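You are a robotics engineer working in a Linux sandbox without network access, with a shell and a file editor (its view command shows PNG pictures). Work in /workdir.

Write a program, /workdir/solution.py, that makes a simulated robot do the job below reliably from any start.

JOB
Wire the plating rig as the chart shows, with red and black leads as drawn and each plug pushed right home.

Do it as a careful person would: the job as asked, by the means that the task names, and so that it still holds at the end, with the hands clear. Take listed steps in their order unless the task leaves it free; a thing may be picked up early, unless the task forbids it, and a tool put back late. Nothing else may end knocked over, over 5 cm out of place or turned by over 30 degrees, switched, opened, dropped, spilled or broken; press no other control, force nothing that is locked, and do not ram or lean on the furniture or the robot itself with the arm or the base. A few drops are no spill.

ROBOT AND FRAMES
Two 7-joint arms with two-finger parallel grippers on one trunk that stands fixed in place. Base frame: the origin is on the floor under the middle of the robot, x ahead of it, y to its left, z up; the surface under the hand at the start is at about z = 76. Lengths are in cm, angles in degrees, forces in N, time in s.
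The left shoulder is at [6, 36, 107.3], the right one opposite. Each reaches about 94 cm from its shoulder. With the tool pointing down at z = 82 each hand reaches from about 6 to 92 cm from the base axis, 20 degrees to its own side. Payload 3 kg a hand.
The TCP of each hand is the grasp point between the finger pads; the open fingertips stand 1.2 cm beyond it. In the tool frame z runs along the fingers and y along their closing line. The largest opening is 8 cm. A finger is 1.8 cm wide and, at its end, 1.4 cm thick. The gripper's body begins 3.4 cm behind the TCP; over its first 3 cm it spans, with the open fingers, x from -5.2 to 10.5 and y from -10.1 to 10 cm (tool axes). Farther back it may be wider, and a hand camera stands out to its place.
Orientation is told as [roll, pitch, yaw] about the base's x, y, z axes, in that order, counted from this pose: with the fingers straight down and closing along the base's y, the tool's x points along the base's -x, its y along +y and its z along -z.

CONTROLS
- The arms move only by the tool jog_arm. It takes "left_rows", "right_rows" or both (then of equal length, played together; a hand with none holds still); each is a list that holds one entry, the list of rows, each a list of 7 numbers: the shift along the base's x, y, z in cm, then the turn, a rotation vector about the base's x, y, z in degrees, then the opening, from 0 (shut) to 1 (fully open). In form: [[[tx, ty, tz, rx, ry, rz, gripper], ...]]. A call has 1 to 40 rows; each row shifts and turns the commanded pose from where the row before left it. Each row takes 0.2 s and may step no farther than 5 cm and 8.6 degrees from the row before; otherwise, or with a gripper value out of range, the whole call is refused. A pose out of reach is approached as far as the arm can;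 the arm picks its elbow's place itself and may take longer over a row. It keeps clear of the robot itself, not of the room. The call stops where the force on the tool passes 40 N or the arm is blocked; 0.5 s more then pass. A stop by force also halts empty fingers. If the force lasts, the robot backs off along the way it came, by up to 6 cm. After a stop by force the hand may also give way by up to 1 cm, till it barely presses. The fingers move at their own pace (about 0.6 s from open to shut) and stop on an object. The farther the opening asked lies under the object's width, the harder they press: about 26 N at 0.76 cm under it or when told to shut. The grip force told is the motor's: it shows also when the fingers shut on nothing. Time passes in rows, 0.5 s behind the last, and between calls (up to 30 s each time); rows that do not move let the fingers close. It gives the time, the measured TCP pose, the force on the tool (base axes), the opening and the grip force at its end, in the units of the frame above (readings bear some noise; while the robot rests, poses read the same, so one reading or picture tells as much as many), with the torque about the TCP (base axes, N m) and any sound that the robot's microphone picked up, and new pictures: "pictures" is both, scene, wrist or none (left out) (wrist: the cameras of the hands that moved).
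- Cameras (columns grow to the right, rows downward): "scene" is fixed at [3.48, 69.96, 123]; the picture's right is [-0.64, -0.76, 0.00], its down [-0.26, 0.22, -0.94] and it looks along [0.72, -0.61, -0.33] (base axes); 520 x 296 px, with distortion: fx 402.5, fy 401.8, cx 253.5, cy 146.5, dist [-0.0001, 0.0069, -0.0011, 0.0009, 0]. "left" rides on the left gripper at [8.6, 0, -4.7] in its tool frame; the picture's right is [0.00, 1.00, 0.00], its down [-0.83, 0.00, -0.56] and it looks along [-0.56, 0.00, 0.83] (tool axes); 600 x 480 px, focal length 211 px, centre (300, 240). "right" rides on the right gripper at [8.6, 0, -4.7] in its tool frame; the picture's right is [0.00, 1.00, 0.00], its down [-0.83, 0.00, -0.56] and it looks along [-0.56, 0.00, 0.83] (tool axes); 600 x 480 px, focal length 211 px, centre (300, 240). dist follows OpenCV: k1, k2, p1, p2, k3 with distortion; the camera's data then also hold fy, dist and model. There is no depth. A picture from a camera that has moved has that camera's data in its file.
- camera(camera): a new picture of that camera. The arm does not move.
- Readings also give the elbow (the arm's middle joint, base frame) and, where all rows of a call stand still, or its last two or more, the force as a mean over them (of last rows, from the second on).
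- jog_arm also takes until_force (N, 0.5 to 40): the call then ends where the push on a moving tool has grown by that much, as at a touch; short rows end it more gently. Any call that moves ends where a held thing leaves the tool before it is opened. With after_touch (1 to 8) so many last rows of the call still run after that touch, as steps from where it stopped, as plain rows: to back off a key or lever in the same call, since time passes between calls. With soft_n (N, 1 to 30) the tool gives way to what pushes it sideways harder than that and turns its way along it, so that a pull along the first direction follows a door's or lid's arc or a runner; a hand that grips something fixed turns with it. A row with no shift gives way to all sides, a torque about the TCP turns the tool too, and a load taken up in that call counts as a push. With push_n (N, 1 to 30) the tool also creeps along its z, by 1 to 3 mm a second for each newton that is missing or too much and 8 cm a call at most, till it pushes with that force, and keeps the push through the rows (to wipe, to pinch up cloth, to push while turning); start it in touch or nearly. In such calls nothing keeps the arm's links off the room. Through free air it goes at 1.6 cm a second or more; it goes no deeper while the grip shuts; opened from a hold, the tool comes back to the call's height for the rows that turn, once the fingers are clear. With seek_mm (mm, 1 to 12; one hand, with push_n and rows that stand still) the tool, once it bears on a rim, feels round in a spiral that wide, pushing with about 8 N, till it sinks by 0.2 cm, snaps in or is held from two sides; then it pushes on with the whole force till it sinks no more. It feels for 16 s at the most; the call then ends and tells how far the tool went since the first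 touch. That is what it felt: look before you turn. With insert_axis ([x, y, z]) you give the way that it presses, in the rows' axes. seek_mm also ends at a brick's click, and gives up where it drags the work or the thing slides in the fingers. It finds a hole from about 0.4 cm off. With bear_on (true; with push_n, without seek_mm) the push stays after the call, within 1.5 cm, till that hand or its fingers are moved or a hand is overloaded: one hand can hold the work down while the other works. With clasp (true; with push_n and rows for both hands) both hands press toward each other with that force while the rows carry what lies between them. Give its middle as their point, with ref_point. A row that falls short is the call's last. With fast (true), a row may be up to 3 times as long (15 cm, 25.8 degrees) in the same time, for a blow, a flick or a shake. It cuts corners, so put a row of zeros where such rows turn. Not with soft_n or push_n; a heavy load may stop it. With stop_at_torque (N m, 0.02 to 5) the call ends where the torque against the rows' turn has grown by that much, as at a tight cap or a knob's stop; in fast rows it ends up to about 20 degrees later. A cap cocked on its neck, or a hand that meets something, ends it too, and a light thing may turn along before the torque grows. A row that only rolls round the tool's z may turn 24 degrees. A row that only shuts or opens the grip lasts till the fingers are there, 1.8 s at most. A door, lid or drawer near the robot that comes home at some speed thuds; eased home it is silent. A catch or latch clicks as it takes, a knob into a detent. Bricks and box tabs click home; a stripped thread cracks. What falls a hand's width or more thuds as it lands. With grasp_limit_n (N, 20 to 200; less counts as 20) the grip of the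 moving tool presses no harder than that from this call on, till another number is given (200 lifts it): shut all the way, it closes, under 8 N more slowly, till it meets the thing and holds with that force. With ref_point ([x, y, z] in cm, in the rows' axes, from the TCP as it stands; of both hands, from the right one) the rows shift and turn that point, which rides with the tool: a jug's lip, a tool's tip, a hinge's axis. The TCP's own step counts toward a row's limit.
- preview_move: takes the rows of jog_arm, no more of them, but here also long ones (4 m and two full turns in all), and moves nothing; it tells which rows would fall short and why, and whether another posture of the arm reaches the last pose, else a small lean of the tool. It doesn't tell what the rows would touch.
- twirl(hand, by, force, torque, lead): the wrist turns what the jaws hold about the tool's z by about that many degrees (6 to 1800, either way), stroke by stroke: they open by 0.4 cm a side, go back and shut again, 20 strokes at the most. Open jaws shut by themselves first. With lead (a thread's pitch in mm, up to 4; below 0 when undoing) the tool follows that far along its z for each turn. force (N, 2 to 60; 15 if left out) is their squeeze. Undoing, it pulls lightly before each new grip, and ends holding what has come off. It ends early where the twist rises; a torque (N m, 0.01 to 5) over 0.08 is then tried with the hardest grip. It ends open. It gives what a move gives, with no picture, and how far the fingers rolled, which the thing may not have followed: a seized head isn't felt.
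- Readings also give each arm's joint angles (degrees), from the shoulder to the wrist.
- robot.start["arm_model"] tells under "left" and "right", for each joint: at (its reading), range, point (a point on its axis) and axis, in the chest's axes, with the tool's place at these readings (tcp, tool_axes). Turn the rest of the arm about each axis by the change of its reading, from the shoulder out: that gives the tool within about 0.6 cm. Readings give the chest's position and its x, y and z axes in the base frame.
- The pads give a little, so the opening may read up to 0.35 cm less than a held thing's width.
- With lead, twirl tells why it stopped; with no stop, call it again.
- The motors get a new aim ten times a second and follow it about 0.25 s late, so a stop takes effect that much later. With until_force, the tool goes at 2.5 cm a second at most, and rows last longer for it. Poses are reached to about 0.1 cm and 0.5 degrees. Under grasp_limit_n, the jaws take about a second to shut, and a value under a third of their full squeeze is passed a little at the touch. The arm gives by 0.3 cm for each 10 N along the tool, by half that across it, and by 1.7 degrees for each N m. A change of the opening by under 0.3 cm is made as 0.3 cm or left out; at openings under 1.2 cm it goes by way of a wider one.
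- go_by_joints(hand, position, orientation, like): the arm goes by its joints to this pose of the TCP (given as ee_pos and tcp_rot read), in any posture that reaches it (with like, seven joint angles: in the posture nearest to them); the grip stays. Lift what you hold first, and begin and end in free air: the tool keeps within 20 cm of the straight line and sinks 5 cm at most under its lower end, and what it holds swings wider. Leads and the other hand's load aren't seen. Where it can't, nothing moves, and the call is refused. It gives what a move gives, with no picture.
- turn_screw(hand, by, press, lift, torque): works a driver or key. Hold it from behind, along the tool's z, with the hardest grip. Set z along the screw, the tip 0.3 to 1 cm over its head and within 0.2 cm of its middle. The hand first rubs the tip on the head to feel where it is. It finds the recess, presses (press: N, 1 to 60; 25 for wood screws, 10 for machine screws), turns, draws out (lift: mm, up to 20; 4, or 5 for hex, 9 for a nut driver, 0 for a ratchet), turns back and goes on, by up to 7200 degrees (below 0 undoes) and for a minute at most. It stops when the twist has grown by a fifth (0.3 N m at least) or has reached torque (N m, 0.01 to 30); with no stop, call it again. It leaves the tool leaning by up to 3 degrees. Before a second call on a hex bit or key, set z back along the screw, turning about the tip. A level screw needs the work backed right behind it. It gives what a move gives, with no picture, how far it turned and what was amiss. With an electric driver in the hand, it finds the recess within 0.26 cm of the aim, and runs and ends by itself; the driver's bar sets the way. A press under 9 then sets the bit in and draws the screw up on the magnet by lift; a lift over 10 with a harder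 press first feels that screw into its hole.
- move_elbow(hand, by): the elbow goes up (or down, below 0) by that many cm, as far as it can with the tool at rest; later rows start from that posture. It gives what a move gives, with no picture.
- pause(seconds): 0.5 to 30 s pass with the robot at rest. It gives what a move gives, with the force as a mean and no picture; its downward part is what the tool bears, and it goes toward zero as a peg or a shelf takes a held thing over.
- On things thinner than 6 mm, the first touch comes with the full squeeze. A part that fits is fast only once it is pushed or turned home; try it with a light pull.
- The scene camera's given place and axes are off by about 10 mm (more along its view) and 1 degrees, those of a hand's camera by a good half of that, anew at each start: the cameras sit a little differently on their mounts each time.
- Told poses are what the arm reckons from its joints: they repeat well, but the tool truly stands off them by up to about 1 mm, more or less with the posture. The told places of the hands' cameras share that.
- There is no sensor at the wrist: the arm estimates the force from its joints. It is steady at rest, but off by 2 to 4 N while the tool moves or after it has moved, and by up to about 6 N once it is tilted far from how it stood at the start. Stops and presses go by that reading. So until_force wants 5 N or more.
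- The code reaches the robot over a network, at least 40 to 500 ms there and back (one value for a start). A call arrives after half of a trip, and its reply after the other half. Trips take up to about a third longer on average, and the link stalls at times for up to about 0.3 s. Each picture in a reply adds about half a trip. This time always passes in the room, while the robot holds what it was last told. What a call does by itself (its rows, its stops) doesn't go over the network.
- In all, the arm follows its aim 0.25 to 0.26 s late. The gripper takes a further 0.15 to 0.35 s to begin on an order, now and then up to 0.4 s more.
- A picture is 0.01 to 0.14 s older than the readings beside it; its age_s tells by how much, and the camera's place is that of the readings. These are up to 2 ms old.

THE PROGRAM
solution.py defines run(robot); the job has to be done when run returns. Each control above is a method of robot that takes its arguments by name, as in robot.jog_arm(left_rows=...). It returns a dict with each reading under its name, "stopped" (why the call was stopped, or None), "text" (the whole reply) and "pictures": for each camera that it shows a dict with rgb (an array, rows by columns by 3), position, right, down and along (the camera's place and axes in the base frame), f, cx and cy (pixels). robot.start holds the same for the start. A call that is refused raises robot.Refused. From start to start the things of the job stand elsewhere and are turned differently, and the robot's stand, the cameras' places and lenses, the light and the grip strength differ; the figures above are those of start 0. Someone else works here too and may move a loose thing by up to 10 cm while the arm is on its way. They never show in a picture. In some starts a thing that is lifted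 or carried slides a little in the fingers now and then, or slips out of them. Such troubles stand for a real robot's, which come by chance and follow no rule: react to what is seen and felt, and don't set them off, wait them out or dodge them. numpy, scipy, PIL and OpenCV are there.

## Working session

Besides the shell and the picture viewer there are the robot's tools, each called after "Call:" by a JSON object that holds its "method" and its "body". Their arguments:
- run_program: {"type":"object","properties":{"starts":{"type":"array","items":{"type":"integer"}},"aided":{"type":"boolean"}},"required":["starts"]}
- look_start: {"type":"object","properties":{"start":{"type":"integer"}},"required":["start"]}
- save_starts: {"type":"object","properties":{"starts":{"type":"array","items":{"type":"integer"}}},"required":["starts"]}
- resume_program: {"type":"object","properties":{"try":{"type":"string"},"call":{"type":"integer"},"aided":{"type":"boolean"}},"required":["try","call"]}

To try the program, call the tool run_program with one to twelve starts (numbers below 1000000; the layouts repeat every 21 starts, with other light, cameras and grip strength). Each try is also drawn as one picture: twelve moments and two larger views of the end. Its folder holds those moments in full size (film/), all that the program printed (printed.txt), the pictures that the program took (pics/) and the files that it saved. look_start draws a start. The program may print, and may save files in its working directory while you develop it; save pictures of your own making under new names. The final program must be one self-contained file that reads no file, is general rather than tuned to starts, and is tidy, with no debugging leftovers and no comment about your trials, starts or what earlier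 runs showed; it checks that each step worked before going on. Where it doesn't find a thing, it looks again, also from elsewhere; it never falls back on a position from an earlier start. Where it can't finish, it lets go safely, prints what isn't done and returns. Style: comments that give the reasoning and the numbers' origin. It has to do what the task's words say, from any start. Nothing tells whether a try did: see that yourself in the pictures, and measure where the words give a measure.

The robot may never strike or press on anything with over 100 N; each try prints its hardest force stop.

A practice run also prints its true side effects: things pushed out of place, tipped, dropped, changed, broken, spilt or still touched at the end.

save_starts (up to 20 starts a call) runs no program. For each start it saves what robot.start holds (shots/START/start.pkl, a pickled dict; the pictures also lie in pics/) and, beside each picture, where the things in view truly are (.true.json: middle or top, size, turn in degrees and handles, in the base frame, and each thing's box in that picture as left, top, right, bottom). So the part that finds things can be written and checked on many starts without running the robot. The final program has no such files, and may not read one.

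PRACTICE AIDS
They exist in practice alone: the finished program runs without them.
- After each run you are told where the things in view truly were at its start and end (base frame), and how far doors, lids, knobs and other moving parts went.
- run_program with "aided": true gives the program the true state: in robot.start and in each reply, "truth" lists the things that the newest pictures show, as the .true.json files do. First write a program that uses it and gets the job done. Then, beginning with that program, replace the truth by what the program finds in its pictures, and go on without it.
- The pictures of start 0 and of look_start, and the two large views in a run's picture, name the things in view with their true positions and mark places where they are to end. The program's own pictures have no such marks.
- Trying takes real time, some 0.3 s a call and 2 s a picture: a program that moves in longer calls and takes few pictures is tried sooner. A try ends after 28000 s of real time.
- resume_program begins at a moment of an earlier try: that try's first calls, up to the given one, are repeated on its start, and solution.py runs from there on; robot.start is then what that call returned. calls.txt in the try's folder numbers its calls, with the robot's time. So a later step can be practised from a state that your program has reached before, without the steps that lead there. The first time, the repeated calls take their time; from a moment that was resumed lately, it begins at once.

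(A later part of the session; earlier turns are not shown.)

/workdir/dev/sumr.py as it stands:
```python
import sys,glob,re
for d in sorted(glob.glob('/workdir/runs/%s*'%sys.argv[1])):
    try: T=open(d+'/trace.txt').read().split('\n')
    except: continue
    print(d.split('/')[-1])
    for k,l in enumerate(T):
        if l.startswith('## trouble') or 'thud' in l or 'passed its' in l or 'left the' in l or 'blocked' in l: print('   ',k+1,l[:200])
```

```bash
cd /workdir && python3 dev/sumr.py 050 2>&1 | tail -80; awk 'length>100' src/*.py; wc -l src/*.py; cat dev/mk.sh
```

```text
050_start7236
050_start7257
050_start7278
050_start7299
050_start7320
050_start7341
    93 ## trouble: the black plug at (-15.6, -15.5) is no longer there
050_start7362
050_start7383
050_start7404
050_start7425
050_start7446
    24 right n15 {'until_force': 6} -> [-12.0, -44.07, 1.39, 0.2, 21.8] w2.63 F[-0.2, -0.5, 0.6] t38.1 stopped in row 10 (right hand): F passed its limit at 40 N (the readings ar  J[-8, 37, 4, 125, 4, -4, -1
050_start7467
    93 ## trouble: the black plug at (-15.9, -15.4) is no longer there
   94 src/p0_head.py
  208 src/p1_hand.py
  141 src/p2_rig.py
  276 src/p3_leads.py
   85 src/p4_grips.py
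  698 src/p5_job.py
 1502 total
#!/bin/bash
cd /workdir; cat src/p*.py $@ > solution.py; python3 -m py_compile solution.py && rm -rf __pycache__
```

```bash
cd /workdir && cat src/p0*.py src/p1*.py
```

```text
"""Wire the plating rig with five banana leads, as its chart shows.

Plan
  1. Find the rig, and use its ten sockets as a target to calibrate both hand cameras.  From
     then on, follow the rig by its lettering: it stands loose and slides under a firm push.
  2. Clear the strip in front of the rig, where the leads lie side by side or across each other:
     all but one are towed into lanes on the free bench to the left.  The hand is 20 cm wide,
     so leads close to the rig are first raked away from it.
  3. Make the connections from right to left, fetching one lead at a time.  In this order no
     finished loop of cord comes to lie on a plug that is still to be picked up.
  4. Listen for each plug's snap and look at it after letting go; at the end look at all ten again.

Every step begins with a new look at the bench, so a lead that was moved or has slipped out of
the fingers is simply taken from where it now lies.

Lengths are in cm, angles in degrees, forces in N.  Unless told otherwise, places are in the
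rig's frame: origin on the bench under the middle of the instruments' fronts, x into the
sockets, y to the left, z up.  A hand's pose is (x, y, z, yaw, lean): the fingers point down,
lean forward by `lean`, and `yaw` is the way in which a plug held between them points.
"""
import cv2
import numpy as np
from scipy.optimize import least_squares
from scipy.spatial.transform import Rotation

# The rig.  Its sizes were triangulated from hand-camera pictures.
SOCKET_NAMES = ["SWITCH BOX OUT", "SWITCH BOX IN", "POWER SUPPLY PLUS", "POWER SUPPLY MINUS",
                "AMMETER IN", "AMMETER OUT", "RHEOSTAT OUT", "RHEOSTAT IN",
                "TANK ANODE", "TANK CATHODE"]
SOCKET_COLOURS = ["red", "red", "red", "black", "red", "red", "black", "black", "red", "black"]
SOCKET_Z = 3.72
SOCKETS = np.array([[0, y, SOCKET_Z] for y in
                    (26.7, 22.1, 15.2, 10.6, 3.4, -1.2, -6.8, -11.4, -19.57, -24.17)])
RING_RADIUS = 0.9
RIG_HALF_LENGTH = 30.0
BENCH_EDGE = -20.0
# What the hand must keep off, as (x from, y from, y to, top): the board, the five instruments,
# the toggle switch, the rheostat's knob, the tank's rods, and the chart and clutter behind.
OBSTACLES = [(-0.4, -30.0, 30.0, 0.7),
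             (0.0, 20.2, 28.5, 6.8), (0.0, 7.2, 18.6, 8.8), (0.0, -3.2, 5.5, 9.8),
             (0.0, -13.1, -4.9, 6.8), (0.0, -28.6, -14.7, 6.8),
             (2.0, 22.0, 27.0, 9.5), (1.8, -11.5, -6.5, 9.0), (0.9, -28.6, -14.7, 10.2),
             (9.5, -200.0, 200.0, 30.0)]

# A plug, along its axis from its middle: strain relief, body, brass pin.
PLUG_TAIL, BODY_REAR, BODY_FRONT, PIN_TIP = -2.9, -1.9, 1.3, 2.9
PIN_LENGTH = PIN_TIP - BODY_FRONT
PLUG_RADIUS, CORD_RADIUS, CORD_LENGTH = 0.65, 0.22, 35.0

FULL_OPENING = 8.0
TOOL_DOWN = np.diag([-1.0, 1.0, -1.0])     # the tool's axes at zero roll, pitch and yaw


class Trouble(Exception):
    """A step did not work; the caller may look again and retry."""


def turn_z(angle):
    return Rotation.from_euler("z", angle, degrees=True).as_matrix()


def tool_axes(yaw, lean):
    return Rotation.from_euler("yz", [-lean, yaw], degrees=True).as_matrix() @ TOOL_DOWN


def heading(yaw):
    """Level unit vector(s) for yaw angle(s)."""
    yaw = np.radians(yaw)
    return np.stack([np.cos(yaw), np.sin(yaw), np.zeros_like(yaw)], -1)


def wrap(angle):
    return (angle + 180.0) % 360.0 - 180.0


def unit(v):
    return v / np.linalg.norm(v, axis=-1, keepdims=True)


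class Frame:
    """Where the rig stands in the robot's base frame."""

    def __init__(self):
        self.place(np.zeros(3), 0.0)

    def place(self, origin, yaw):
        self.origin, self.yaw, self.axes = np.array(origin, float), float(yaw), turn_z(yaw)

    def to_base(self, points):
        return points @ self.axes.T + self.origin

    def from_base(self, points):
        return (points - self.origin) @ self.axes


# --------------------------------------------------------------------------------------------
# Hands and their pictures

class Hand:
    """One arm with its gripper and camera, moved in the rig's frame."""

    # From the arm model: shoulder to wrist with the arm stretched, the wrist's offset from the
    # last joint's axis, and how far the TCP lies along that axis.
    STRETCH, WRIST_OFFSET, TOOL_LENGTH = 71.9, 8.8, 20.7

    def __init__(self, robot, side, frame):
        self.robot, self.side, self.frame = robot, side, frame
        self.sign = 1 if side == "left" else -1
        model = robot.start["arm_model"][side]
        self.shoulder = (np.array(robot.start["chest position"])
                         + np.array(model["point"][0]) @ np.array(robot.start["chest axes"]))
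        self.roll_range = model["range"][6]
        self.reading = robot.start
        self.opening = self.width
        # The camera's true seat: shift (cm) and turn (rad) in its own axes, focal length ratio.
        self.mount = np.zeros(7)
        self.height_error = 0.0     # what the arm reckons too high, as felt on the bench
        self.snapped = False        # whether a plug was heard to snap home

    @property
    def width(self):
        return self.reading[self.side + "_grip_width"]

    @property
    def pose(self):
        _, pitch, yaw = self.reading[self.side + "_tcp_rot"]
        place = self.frame.from_base(np.array(self.reading[self.side + "_ee_pos"]))
        return np.array([*place[:2], place[2] - self.height_error,
                         wrap(yaw - self.frame.yaw), -pitch])

    @property
    def axes(self):
        """The tool's measured axes (columns), with what little roll it has."""
        turn = Rotation.from_euler("xyz", self.reading[self.side + "_tcp_rot"], degrees=True)
        return self.frame.axes.T @ turn.as_matrix() @ TOOL_DOWN

    @property
    def twisted(self):
        """The arm picks its elbow's place itself.  Over many moves the elbow creeps outward and
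        down, as the upper arm's roll tells, until a shoulder joint meets its stop."""
        return abs(self.reading[self.side + "_joint angles"][2]) > 45

    def untwist(self):
        """Go back to the posture that the arm had at first; the hand may swing by 20 cm."""
        try:
            self.reading = self.robot.go_by_joints(
                hand=self.side, position=self.reading[self.side + "_ee_pos"],
                orientation=self.reading[self.side + "_tcp_rot"],
                like=self.robot.start[self.side + "_joint angles"])
        except self.robot.Refused:
            self.reading = self.robot.move_elbow(hand=self.side, by=30)

    def reach_margin(self, pose):
        """Spare reach at a pose in cm; 10 degrees to the wrist's stop count as 1 cm."""
        axes = self.frame.axes @ tool_axes(*pose[3:])
        hub = self.frame.to_base(np.array(pose[:3])) - self.TOOL_LENGTH * axes[:, 2]
        back = self.shoulder - hub
        across = unit(back - (back @ axes[:, 2]) * axes[:, 2])
        stretch = np.linalg.norm(back - self.WRIST_OFFSET * across)
        roll = self.sign * np.degrees(np.arctan2(across @ axes[:, 1], across @ axes[:, 0]))
        return min(self.STRETCH - stretch, (self.roll_range[1] - roll) / 10,
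                   (roll - self.roll_range[0]) / 10)

    def move(self, *poses, opening=None, step=4.5, turn=8.0, touch=None):
        """Go through the poses in straight lines, `step` cm or `turn` degrees a row.

        With `touch` (N) the move ends where it meets that force, and True is returned then.
        Any other stop raises Trouble.
        """
        if opening is not None:
            self.opening = opening
        last, axes, rows = self.pose, self.axes, []
        for goal in np.array(poses, float):
            way = goal - last
            count = max(np.linalg.norm(way[:3]) / step, np.linalg.norm(way[3:]) / turn, 1)
            count = int(np.ceil(count))
            for i in range(1, count + 1):
                next_axes = tool_axes(*(last + way * i / count)[3:])
                spin = Rotation.from_matrix(next_axes @ axes.T).as_rotvec(degrees=True)
                rows.append([*(self.frame.axes @ way[:3] / count), *(self.frame.axes @ spin)])
                axes = next_axes
            last = goal
        for first in range(0, len(rows), 40):
            stopped = self._jog(rows[first:first + 40], **({"until_force": touch} if touch else {}))
            if stopped and touch:
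                return True
            if stopped:
                raise Trouble(f"the {self.side} hand {stopped}")
        if np.linalg.norm(self.pose[:3] - last[:3]) > 1.0:
            raise Trouble(f"the {self.side} hand fell short of its goal")
        return False

    def shift(self, x=0.0, y=0.0, z=0.0, **options):
        return self.move(self.pose + [x, y, z, 0, 0], **options)

    def grip(self, opening):
        """Set the fingers and give them time; returns the width that they stop at."""
        self.opening = opening
        self._jog([[0.0] * 6] * 3)
        return self.width

    def seek(self, radius_mm, force):
        """Feel round for a hole while pushing along the rig's x."""
        self._jog([[0.0] * 6] * 3, seek_mm=radius_mm, push_n=force,
                  insert_axis=[*map(float, self.frame.axes[:, 0])])

    def thrust(self, x):
        """Aim briskly at a place farther along the rig's x, then ease off.

        The arm is a spring of about 33 N/cm, so the aim limits both the force and how far the
        rig can be shoved.  Aiming 1 mm up keeps the leaning hand from bearing down on the pin.
        """
        stopped = self._jog([[*(self.frame.axes @ [x - self.pose[0], 0, 0.1]), 0, 0, 0], [0.0] * 6])
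        if not stopped:
            self._jog([[*(self.frame.axes @ [min(self.pose[0] - x + 0.1, 0), 0, -0.1]), 0, 0, 0]])

    def _jog(self, rows, **options):
        opening = float(np.clip(self.opening / FULL_OPENING, 0, 1))
        options[self.side + "_rows"] = [[[*map(float, row), opening] for row in rows]]
        try:
            self.reading = self.robot.jog_arm(pictures="none", **options)
        except self.robot.Refused as refusal:
            raise Trouble(f"a move was refused: {refusal}")
        self.snapped |= "snap" in str(self.reading.get("heard"))
        return self.reading["stopped"]

    def look(self):
        return Picture(self, self.robot.camera(camera=self.side)["pictures"][self.side])


class Picture:
    """A hand camera's picture, which can be sampled at places in the rig's frame."""

    def __init__(self, hand, data):
        self.hand, self.frame, self.data = hand, hand.frame, data
        self.rgb = np.asarray(data["rgb"], np.float32)
        self.told_axes = np.array([data["right"], data["down"], data["along"]], float).T
        self.tcp = self.frame.to_base(hand.pose[:3])
        self.tool, self.width = self.frame.axes @ hand.axes, hand.width

    def camera(self):
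        """The camera's place and axes in the base frame, corrected for its true seat."""
        mount = self.hand.mount
        return (np.array(self.data["position"]) + self.told_axes @ mount[:3],
                self.told_axes @ Rotation.from_rotvec(mount[3:6]).as_matrix())

    @property
    def eye(self):
        return self.frame.from_base(self.camera()[0])

    def project_base(self, points):
        place, axes = self.camera()
        seen = (points - place) @ axes
        scale = self.data["f"] * (1 + self.hand.mount[6]) / np.maximum(seen[..., 2:], 1e-3)
        return seen[..., :2] * scale + [self.data["cx"], self.data["cy"]]

    def project(self, points):
        return self.project_base(self.frame.to_base(points))

    def unhidden(self):
        """1 where the picture shows the room, 0 where it shows the hand itself."""
        mask = np.ones(self.rgb.shape[:2], np.float32)
        half = self.width / 2
        # Each finger's outline with 2 mm to spare, and the underside of the hand's body.
        parts = [[(x, side * (half + y), z) for x in (-1.2, 1.2)
                  for y, z in ((-0.2, 1.4), (1.7, 1.4), (-0.2, -3.6), (3.0, -3.6))]
                 for side in (-1, 1)]
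        parts.append([(x, y, z) for x in (2.6,) for y in (-12, 12) for z in (-3.2, -7.0)])
        for corners in parts:
            pixels = self.project_base(np.array(corners) @ self.tool.T + self.tcp)
            cv2.fillConvexPoly(mask, cv2.convexHull(np.int32(np.round(pixels))), 0)
        return mask

    def sample(self, points):
        """Colours at a 2-D array of places, and whether each of them is in view."""
        pixels = self.project(points)
        return pick(self.rgb, pixels), pick(self.unhidden(), pixels, outside=0) > 0.99


def pick(image, pixels, outside=None):
    """Interpolate an image at a 2-D array of (column, row) places."""
    pixels = np.clip(pixels, -1e4, 1e4).astype(np.float32)
    border = cv2.BORDER_REPLICATE if outside is None else cv2.BORDER_CONSTANT
    return cv2.remap(image, pixels, None, cv2.INTER_LINEAR, borderMode=border,
                     borderValue=outside or 0)


def redness(rgb):
    """About 0.6 on the red plastic in any light, and 0 or less on grey, yellow, green or blue."""
    return (rgb[..., 0] - rgb[..., 1:].max(-1)) / (rgb.max(-1) + 12)


def peak(scores, within=True):
    """Where a 2-D array is largest, to a fraction of a cell; None if that is no true summit."""
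    row, column = np.unravel_index(np.where(within, scores, -np.inf).argmax(), scores.shape)
    if not (0 < row < scores.shape[0] - 1 and 0 < column < scores.shape[1] - 1):
        return None
    lines = scores[row - 1:row + 2, column], scores[row, column - 1:column + 2]
    if np.max(lines) > scores[row, column]:
        return None
    return np.array([row, column]) + [(a - c) / (2 * (a - 2 * b + c) - 1e-9) for a, b, c in lines]
```

```bash
cd /workdir && cat src/p2*.py src/p3*.py
```

```text
# --------------------------------------------------------------------------------------------
# Finding the rig and calibrating the cameras on it

def find_rig(pictures, bench_height):
    """The rig's rough origin and yaw from its yellow, green and blue boxes, or None."""
    boxes = [OBSTACLES[1], OBSTACLES[4], OBSTACLES[5]]
    xs, ys, yaws = np.arange(45.0, 100.0), np.arange(-45.0, 45.0), np.arange(-30.0, 31.0, 2.0)
    origins = np.stack(np.meshgrid(xs, ys, [bench_height], indexing="ij"), -1).reshape(-1, 1, 3)
    scores = np.zeros((len(boxes), len(yaws), len(origins)))
    for picture in pictures:
        red, green, blue = np.moveaxis(cv2.GaussianBlur(picture.rgb, (0, 0), 1.5), -1, 0)
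        tints = [np.minimum(red, green) - blue, green - np.maximum(red, blue),
                 np.minimum(blue - green, green - red)]
        for k, (tint, full, (_, right, left, _)) in enumerate(zip(tints, (0.5, 0.2, 0.22), boxes)):
            paint = np.clip(2 * tint / (picture.rgb.max(-1) + 12) / full - 1, 0, 1)
            along = np.linspace(right + 1, left - 1, 5)
            # The colour must fill the box's front, and must not go on over the bench before it.
            front = [(0, y, z) for y in along for z in (1.3, 2.4, 5.2)]
            around = [(-0.5, y, 0) for y in along] + [(0, right - 1, 1), (0, left + 1, 1)]
            for j, yaw in enumerate(yaws):
                points = origins + np.array(front + around) @ turn_z(yaw).T
                found = pick(paint, picture.project_base(points), outside=0)
                score = found[:, :len(front)].mean(1) - found[:, len(front):].mean(1)
                scores[k, j] = np.maximum(scores[k, j], score)
    total = scores.mean(0)
    j, i = np.unravel_index(total.argmax(), total.shape)
    return (origins[i, 0], yaws[j]) if total[j, i] > 0.45 else None


def find_sockets(picture, search):
    """{socket: pixel} for the empty sockets that are seen within `search` cm of their places."""
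    cell = 0.1
    half, slack = round(1.3 / cell), round(search / cell)
    steps = np.arange(-half - slack, half + slack + 1) * cell
    grid = np.stack(np.meshgrid([0.0], steps, steps, indexing="ij"), -1)[0]
    radius = np.linalg.norm(grid[slack:-slack, slack:-slack], axis=-1)
    # The bright metal bush takes up the ring's inner third.
    ring = ((radius < RING_RADIUS) & (radius > 0.3)) + 0.4 * (radius <= 0.3)
    ring = cv2.GaussianBlur(ring.astype(np.float32), (0, 0), 1.2)
    matches = []
    for socket, colour in zip(SOCKETS, SOCKET_COLOURS):
        rgb, visible = picture.sample(socket + grid)
        image = redness(rgb) if colour == "red" else -rgb.mean(-1)
        match = cv2.matchTemplate(image, ring, cv2.TM_CCOEFF_NORMED)
        match[cv2.blur(np.float32(visible), ring.shape)[half:-half, half:-half] < 0.999] = 0
        matches.append(np.maximum(match, 0))
    # The rings must agree on their shift, which keeps any one from taking its neighbour's place.
    agreed = sum(cv2.dilate(match, np.ones((9, 9))) ** 4 + match ** 4 for match in matches)
    apart = np.indices(agreed.shape).T - np.unravel_index(agreed.argmax(), agreed.shape)
    near = np.linalg.norm(apart, axis=-1).T < 1.3 / cell
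    found = {}
    for k, match in enumerate(matches):
        best = peak(match, near)
        if best is not None and match[near].max() > 0.78:
            found[k] = picture.project(SOCKETS[k] + [0, *(best - slack) * cell])
    return found


def adjust(frame, hands, sightings):
    """Fit the rig's place and the cameras' seats to (picture, {socket: pixel}) sightings.

    Returns the median miss in pixels.  The priors are the told uncertainty of the mounts.
    """
    prior = np.tile([0.6] * 3 + [np.radians(0.6)] * 3 + [0.005], len(hands))

    def misses(values):
        frame.place(values[:3], values[3])
        for hand, mount in zip(hands, values[4:].reshape(-1, 7)):
            hand.mount = mount
        pixels = [picture.project(SOCKETS[list(found)]) - list(found.values())
                  for picture, found in sightings if found]
        return np.concatenate([np.concatenate(pixels).ravel(), values[4:] / prior])

    start = np.concatenate([frame.origin, [frame.yaw]] + [hand.mount for hand in hands])
    fit = least_squares(misses, start, loss="soft_l1", x_scale=np.r_[np.ones(4), prior])
    return np.median(np.abs(misses(fit.x)[:-len(prior)]))


class Labels:
    """The lettering above each socket.  Plugs never hide it, so it tells where the rig has slid
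    to: the rig stands loose, and at its ends it gives way at about the force that a plug needs."""

    CELL, SLACK = 0.08, 22      # the lettering is looked for within 22 cells of its last place

    def __init__(self, pictures):
        self.grids, self.looks = [], []
        margin, inner = self.SLACK * self.CELL, (slice(self.SLACK, -self.SLACK),) * 2
        for k, y in enumerate(SOCKETS[:, 1]):
            _, right, left, _ = OBSTACLES[1 + k // 2]
            ys = np.arange(max(y - 2.8, right + 0.4) - margin, min(y + 2.8, left - 0.4) + margin,
                           self.CELL)
            zs = np.arange(5.0 - margin, 6.5 + margin, self.CELL)
            grid = np.stack(np.meshgrid([0.05], ys, zs, indexing="ij"), -1)[0]
            look = 0
            for picture in pictures:
                detail, visible = (image[inner] for image in self.detail(picture, grid))
                # The nearer pictures are the sharper ones.
                weight = visible.all() * 1e4 / np.sum((SOCKETS[k] - picture.eye) ** 2)
                look = look + weight * (detail - detail.mean()) / (detail.std() + 1)
            self.grids.append(grid)
            self.looks.append(np.float32(look))

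    @staticmethod
    def detail(picture, grid):
        rgb, visible = picture.sample(grid)
        grey = rgb.mean(-1)
        return (cv2.GaussianBlur(grey, (0, 0), 1.5) - cv2.GaussianBlur(grey, (0, 0), 8),
                np.float32(visible))

    def follow(self, picture):
        """Move the rig's frame to where a picture shows the rig; False if it is far from there."""
        frame, places, pixels, in_view = picture.frame, [], [], 0
        for grid, look in zip(self.grids, self.looks):
            place = grid.mean((0, 1))
            away, aside, _ = np.abs(place - picture.eye)
            if aside > 1.5 * away:
                continue            # too much aslant to be measured well
            detail, visible = self.detail(picture, grid)
            match = cv2.matchTemplate(detail, look, cv2.TM_CCOEFF_NORMED)
            match[cv2.matchTemplate(visible, np.ones_like(look), cv2.TM_CCORR)
                  < look.size - 0.5] = 0
            if not match[self.SLACK, self.SLACK]:
                continue            # hidden, so that anything found would be something else
            in_view += 1
            best = peak(match)
            if best is not None and match.max() > 0.8:      # 1, less an allowance for blur
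                places.append(place)
                pixels.append(picture.project(place + [0, *(best - self.SLACK) * self.CELL]))
        origin, yaw = frame.origin, frame.yaw

        def misses(change):
            frame.place(origin + [*change[:2], 0], yaw + change[2])
            # A match is good to half a pixel; 3 mm or 0.3 degrees would be a large slide.
            return np.r_[(picture.project(np.array(places)) - pixels).ravel() / 0.5, change / 0.3]

        if in_view >= 4 and len(places) < in_view / 3:
            return False
        if places:
            misses(least_squares(misses, np.zeros(3), loss="soft_l1", f_scale=2.0).x)
        return True

# --------------------------------------------------------------------------------------------
# Seeing loose leads

PLUG_SCORE = 0.82       # about half of a perfect fit, which scores 1.6
SEATED_EDGE = -3.08     # where the rear edge of a plug's body is seen when it is right home


class Plug:
    """A plug that lies on the bench: its colour, middle, and the way its pin points."""

    def __init__(self, colour, middle, yaw, score):
        self.colour, self.middle, self.yaw, self.score = colour, middle, wrap(yaw), score
        self.view = None        # the BenchView that shows it

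    def at(self, along):
        return self.middle + along * heading(self.yaw)

    def __str__(self):
        return f"{self.colour} plug at ({self.middle[0]:.1f}, {self.middle[1]:.1f})"


def plug_probes(middle, yaws, eye):
    """Named groups of points in and around plugs' outlines as seen from `eye`, for each yaw."""
    axis = heading(yaws)[:, None]
    view = unit(middle - eye)
    side = unit(np.cross(axis, view))
    # Seen at a slant, the body's round end faces reach out along its axis by this much.
    bulge = (PLUG_RADIUS * np.abs(axis @ view)[..., None]
             / np.sqrt(1 - (axis @ view) ** 2)[..., None])

    def points(alongs, asides, stretch=0.0):
        along, aside = (g.reshape(1, -1, 1) for g in np.meshgrid(alongs, asides))
        return middle + (along + stretch * bulge) * axis + aside * side

    inner, outer = (-0.42, 0.0, 0.42), 0.95
    return {"rear": points((-1.65, -1.2, -0.7), inner), "front": points((0.0, 0.55, 1.05), inner),
            "left": points(np.linspace(-1.6, 1.0, 6), (outer,)),
            "right": points(np.linspace(-1.6, 1.0, 6), (-outer,)),
            "ahead": points((1.6, 2.0), (-0.5, 0.5), 0.65),
            "behind": points((-2.2, -2.6), (-0.62, 0.62), -0.3),
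            "cord": points((-2.3, -2.8, -3.4, -4.0), (0.0,)),
            "pin": points((1.9, 2.2, 2.5), (0.0,), 0.3),
            "beyond": points((3.5, 4.0, 4.5), (0.0,))}


class BenchView:
    """A picture laid flat on the bench, as maps of red plastic, black plastic and brass."""

    HEIGHT = 0.4                # between a cord's axis and a plug's

    def __init__(self, picture, bounds, cell):
        self.eye, self.cell = picture.eye, cell
        (x0, x1), (y0, y1) = bounds
        self.corner = np.array([x0, y0])
        grid = np.stack(np.meshgrid(np.arange(x0, x1, cell), np.arange(y0, y1, cell),
                                    [self.HEIGHT], indexing="ij"), -1)[:, :, 0]
        rgb, visible = picture.sample(grid)
        rig = [(x, y, z) for x in (-0.4, 8.0) for y in (-30, 30) for z in (0.0, 10.2)]
        behind_rig = np.zeros(picture.rgb.shape[:2], np.float32)
        outline = np.clip(picture.project(np.array(rig)), -3e4, 3e4)
        cv2.fillConvexPoly(behind_rig, cv2.convexHull(np.int32(outline)), 1)
        hidden = (pick(behind_rig, picture.project(grid)) > 0) & (grid[..., 0] > -0.6)
        self.visible = np.float32(visible & ~hidden & (grid[..., 0] > BENCH_EDGE))
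        # The bare bench is grey, which takes out the camera's colour cast.
        bare = rgb[self.visible > 0]
        cast = np.median(bare / (bare.mean(-1, keepdims=True) + 1), 0) if len(bare) else 1.0
        rgb = self.rgb = cv2.GaussianBlur(np.float32(rgb / cast), (0, 0), 0.08 / cell)
        red = np.clip((redness(rgb) - 0.08) / 0.36, 0, 1)
        # Black is judged against the bench close by, so that broad shadows drop out.
        value = rgb.max(-1)
        disc = cv2.getStructuringElement(cv2.MORPH_ELLIPSE, (int(3.0 / cell) | 1,) * 2)
        bench = cv2.morphologyEx(cv2.GaussianBlur(value * self.visible, (0, 0), 0.2 / cell),
                                 cv2.MORPH_CLOSE, disc)
        black = np.clip((0.85 - value / (bench + 1)) / 0.38, 0, 1) * (1 - red)
        brass = np.clip((np.minimum(rgb[..., 0], rgb[..., 1]) - rgb[..., 2])
                        / (value + 12) / 0.2, 0, 1)
        self.maps = {"red": red * self.visible, "black": black * self.visible,
                     "brass": brass * self.visible}
        # The red's strength, against the strongest red close by.
        chroma = (rgb[..., 0] - rgb[..., 1:].mean(-1)) * (self.maps["red"] > 0.2)
        self.red_strength = chroma / (cv2.dilate(chroma, disc) + 1)

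    def cells(self, points):
        """The map's (column, row) at which places in space appear."""
        flat = self.eye + (points - self.eye) * ((self.HEIGHT - self.eye[2])
                                                 / (points[..., 2:] - self.eye[2]))
        return ((flat[..., :2] - self.corner) / self.cell)[..., ::-1]

    def read(self, image, points):
        return pick(image, self.cells(points).reshape(len(points), -1, 2),
                    outside=0).reshape(points.shape[:-1])

    def fit_plug(self, colour, middle, yaws, reach, spacing):
        """The best-fitting plug within `reach` of a place."""
        steps = np.arange(-reach, reach + 1e-6, spacing)
        shifts = np.stack(np.meshgrid(steps, steps, [0.0]), -1).reshape(-1, 3)
        probes = plug_probes(middle, yaws, self.eye)

        def mean(name, image=self.maps[colour]):
            places = self.cells(probes[name])[None] + shifts[:, None, None, 1::-1] / self.cell
            return pick(image, places.reshape(len(shifts), -1, 2),
                        outside=0).reshape(places.shape[:-1]).mean(-1)

        # A thick body that ends where it should, with a brass pin ahead and a cord behind.
        # Stains, and cords that lie side by side, lose by what lies around them.
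        rear, front = mean("rear"), mean("front")
        score = (0.4 * np.minimum(rear, front) + 0.2 * rear + 0.4 * front + 0.1 * mean("cord")
                 - 0.15 * (mean("left") + mean("right") + mean("beyond")) - 0.5 * mean("ahead")
                 - 0.25 * (mean("behind") + mean("pin")) + 0.5 * mean("pin", self.maps["brass"]))
        i, j = np.unravel_index(score.argmax(), score.shape)
        return Plug(colour, middle + shifts[i], yaws[j], score[i, j])

    def refine(self, plug):
        return self.fit_plug(plug.colour, plug.middle, plug.yaw + np.arange(-12.0, 13.0, 2.0),
                             0.48, 0.06)

    def plugs(self, filled):
        """Every loose plug in view; `filled` are the sockets that hold one already."""
        found = []
        for colour in ("red", "black"):
            thick = cv2.GaussianBlur(self.maps[colour], (0, 0), 0.5 / self.cell)
            block = round(1.5 / self.cell)
            near = cv2.dilate(thick, np.ones((block, block)))[::block, ::block]
            for index in np.argwhere(near > 0.5):
                place = np.array([*(self.corner + index * block * self.cell), PLUG_RADIUS])
                plug = self.fit_plug(colour, place, np.arange(0.0, 360.0, 10.0), 0.75, 0.25)
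                if plug.score > 0.55:
                    found.append(self.refine(plug))
        for socket in filled:
            seated = self.cells(SOCKETS[socket] + [[-1.0, 0, 0], [-3.0, 0, 0]])
            found = [plug for plug in found if self.cell * np.linalg.norm(
                seated - self.cells(plug.middle), axis=1).min() > 1.8]
        for plug in found:
            plug.view = self
        return distinct([plug for plug in found if plug.score > PLUG_SCORE and self.read(
            self.visible, np.array([[plug.at(BODY_REAR), plug.at(1.8)]])).min() > 0.5])

    def clutter(self, place, yaw, alongs, asides):
        """0 to 1: how much of a cord or plug lies on a patch of the bench."""
        along, aside = (g[..., None] for g in np.meshgrid(alongs, asides))
        points = np.array([*place[:2], 0.3]) + along * heading(yaw) + aside * heading(yaw + 90)
        # Stains on the bench reach about half way to black.
        found = np.maximum(self.read(self.maps["red"], points) * 2 - 0.4,
                           self.read(self.maps["black"], points) * 2.5 - 1.0)
        return np.sort(np.clip(found, 0, 1), axis=None)[-len(alongs):].mean()

    def at_edge(self, colour):
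        """0 to 1: how surely a lead of a colour crosses the last centimetre of the bench."""
        first, last = (round((BENCH_EDGE + x - self.corner[0]) / self.cell) for x in (0.25, 1.0))
        return self.maps[colour][first:last].max(1).min()

    def trace(self, colour, start, yaw, length):
        """Follow a cord in steps of 1 cm, keeping the 500 best guesses.

        Yields, after each step, the guesses' paths, headings and costs.  A step over bare
        bench costs 1, one out of sight 0.6, and sharp bends cost extra.
        """
        turns = np.array([-20.0, -11.0, -5.0, 0.0, 5.0, 11.0, 20.0])
        image = self.maps[colour] + 0.4 * (1 - self.visible)
        paths, yaws, costs = np.array([[start]]), np.array([yaw]), np.zeros(1)
        for _ in range(length):
            yaws = (yaws[:, None] + turns).ravel()
            parents = np.repeat(np.arange(len(paths)), len(turns))
            ends = paths[parents, -1] + heading(yaws)
            seen = self.read(image, np.stack([ends, ends - 0.5 * heading(yaws)], 1)).mean(1)
            costs = (costs[:, None] + 0.4 * (turns / 20) ** 2).ravel() + 1 - seen
            order = costs.argsort()
            states = np.round(np.c_[ends[order, :2] / 0.25, yaws[order] / 8])
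            best = order[np.sort(np.unique(states, axis=0, return_index=True)[1])[:500]]
            paths = np.concatenate([paths[parents[best]], ends[best, None]], 1)
            yaws, costs = yaws[best], costs[best]
            yield paths, yaws, costs

    def cord(self, plug, length):
        """Points 1 cm apart along a loose plug's cord, from the plug's tail on."""
        start = np.array([*plug.at(PLUG_TAIL)[:2], CORD_RADIUS])
        *_, (paths, _, _) = self.trace(plug.colour, start, plug.yaw + 180, length)
        return paths[0]

    def covered(self, plug):
        """Whether a lead of the other colour lies on top of a plug's cord.

        At a crossing the red keeps most of its strength if it is on top, and else loses most.
        """
        cord = np.vstack([[*plug.at(BODY_REAR)[:2], CORD_RADIUS], self.cord(plug, 30)])
        steps = np.diff(cord, axis=0)[:, None]
        middle = cord[:-1, None] + np.arange(0, 1, 0.125)[:, None] * steps
        aside = np.linspace(-0.48, 0.48, 13)[:, None] * np.cross([0, 0, 1], unit(steps))
        strip = (middle[:, :, None] + aside[:, None]).reshape(-1, 13, 3)
        red = self.read(self.red_strength, strip) > 0.45
        if plug.colour == "red":
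            gaps = ~red.any(1) & (self.read(self.visible, strip).min(1) > 0.99)
            return bool(np.any(gaps & (self.read(self.maps["black"], strip).max(1) > 0.5)))
        _, pieces = cv2.connectedComponents(np.uint8(red))
        return bool(np.intersect1d(pieces[:, 0], pieces[:, -1]).any())

    def slant(self, plug):
        """How far a plug's cord strays across the strip.  Such a lead was dropped on the others."""
        return np.ptp(np.r_[self.cord(plug, 28)[:, 0], plug.middle[0]])

    def other_end(self, socket, plugs):
        """Which of the loose plugs hangs on the cord that comes out of a socket, or None."""
        tail = SOCKETS[socket] + [PLUG_TAIL - BODY_FRONT, 0, 0]
        start = np.array([*(self.corner + self.cells(tail)[::-1] * self.cell), self.HEIGHT])
        colour = SOCKET_COLOURS[socket]
        best, best_cost = None, 0.85
        steps = self.trace(colour, start, 180.0, round(CORD_LENGTH) + 6)
        for length, (paths, yaws, costs) in enumerate(steps, 1):
            for plug in (plug for plug in plugs if plug.colour == colour):
                miss = np.linalg.norm((paths[:, -1] - plug.at(PLUG_TAIL))[:, :2], axis=1)
                cost = (costs + 2 * miss + np.abs(wrap(yaws - plug.yaw)) / 15).min()
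                # The cord's raised end looks up to 4 cm longer or shorter than it is.
                cost = cost / length + 0.05 * max(abs(length - CORD_LENGTH) - 4, 0)
                if cost < best_cost:
                    best, best_cost = plug, cost
        return best


def left_hand(plug):
    """Whether a loose plug is the left-hand one of its lead."""
    return plug.yaw > 10 and plug.view.cord(plug, 20)[-1, 1] < plug.middle[1] + 4


def lies_across(upper, lower):
    """Whether one plug's cord lies over the far end of another's of the same colour.

    Colour does not tell which is on top there; it is the one that strays more across the strip.
    """
    if upper is lower or upper.colour != lower.colour:
        return False
    over, under = (plug.view.cord(plug, round(CORD_LENGTH) + 1) for plug in (upper, lower))
    meets = np.linalg.norm(under[:, None] - over, axis=-1).min(1) < 1.0
    return meets.argmax() > 0.8 * CORD_LENGTH and np.ptp(over[:, 0]) > np.ptp(under[:, 0]) + 3


def distinct(plugs):
    """Keep the best fit of each plug that was found more than once."""
    kept = []
    for plug in sorted(plugs, key=lambda plug: -plug.score):
        def same(other):
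            apart = other.at(-0.3) - plug.at(-0.3)
            along = abs(apart @ heading(other.yaw))
            return (along < 3.0 and apart @ apart - along ** 2 < 0.9 ** 2
                    or np.linalg.norm(other.at(2.2) - plug.at(2.2)) < 0.9)
        if not any(same(other) for other in kept):
            kept.append(plug)
    return kept


def gap_at(picture, socket):
    """How far the plug in a socket stands out from home, or None if the socket holds none.

    The measure is the rear edge of the plug's body, seen from above against the bench.
    """
    cell = 0.04
    along, aside = np.arange(-6.0, -1.2, cell), np.arange(-40, 41)[:, None, None] * cell
    view = unit(SOCKETS[socket] + [-3.2, 0, 0] - picture.eye)
    side = unit(np.cross([1.0, 0, 0], view))
    # At a slant the outline ends at the far rim of the body's end face.
    depth = 0.6 * np.sign(view[0]) * unit(view * [0, 1, 1])
    rgb, _ = picture.sample(SOCKETS[socket] + depth + along[:, None] * [1, 0, 0] + aside * side)
    shade = 2 * redness(rgb) if SOCKET_COLOURS[socket] == "red" else -np.log(rgb.mean(-1) + 8)
    shade = cv2.GaussianBlur(shade, (0, 0), 0.05 / cell)
    # First the body's middle line, from a stretch that it covers however deep its pin is in.
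    across = shade[:, (along > -2.9) & (along < -2.0)].mean(1)
    inner, outer, rows = round(0.5 / cell), round(0.85 / cell), np.arange(30, 51)
    contrast = sum(across[rows + k * inner] - across[rows + k * outer] for k in (-1, 1)) / 2
    middle = rows[contrast.argmax()]
    # Then the place where both of its flanks begin.  An empty socket has no contrast in either.
    flanks, near = shade[[middle - inner, middle + inner]], round(0.2 / cell)
    steps = (flanks[:, 2 * near:] - flanks[:, :-2 * near]) * (along[near:-near] < -2.6)
    edge = steps.mean(0).argmax()
    if contrast.max() < 0.2 or steps[:, edge].min() < 0.1:
        return None
    return SEATED_EDGE - along[near + edge]
```

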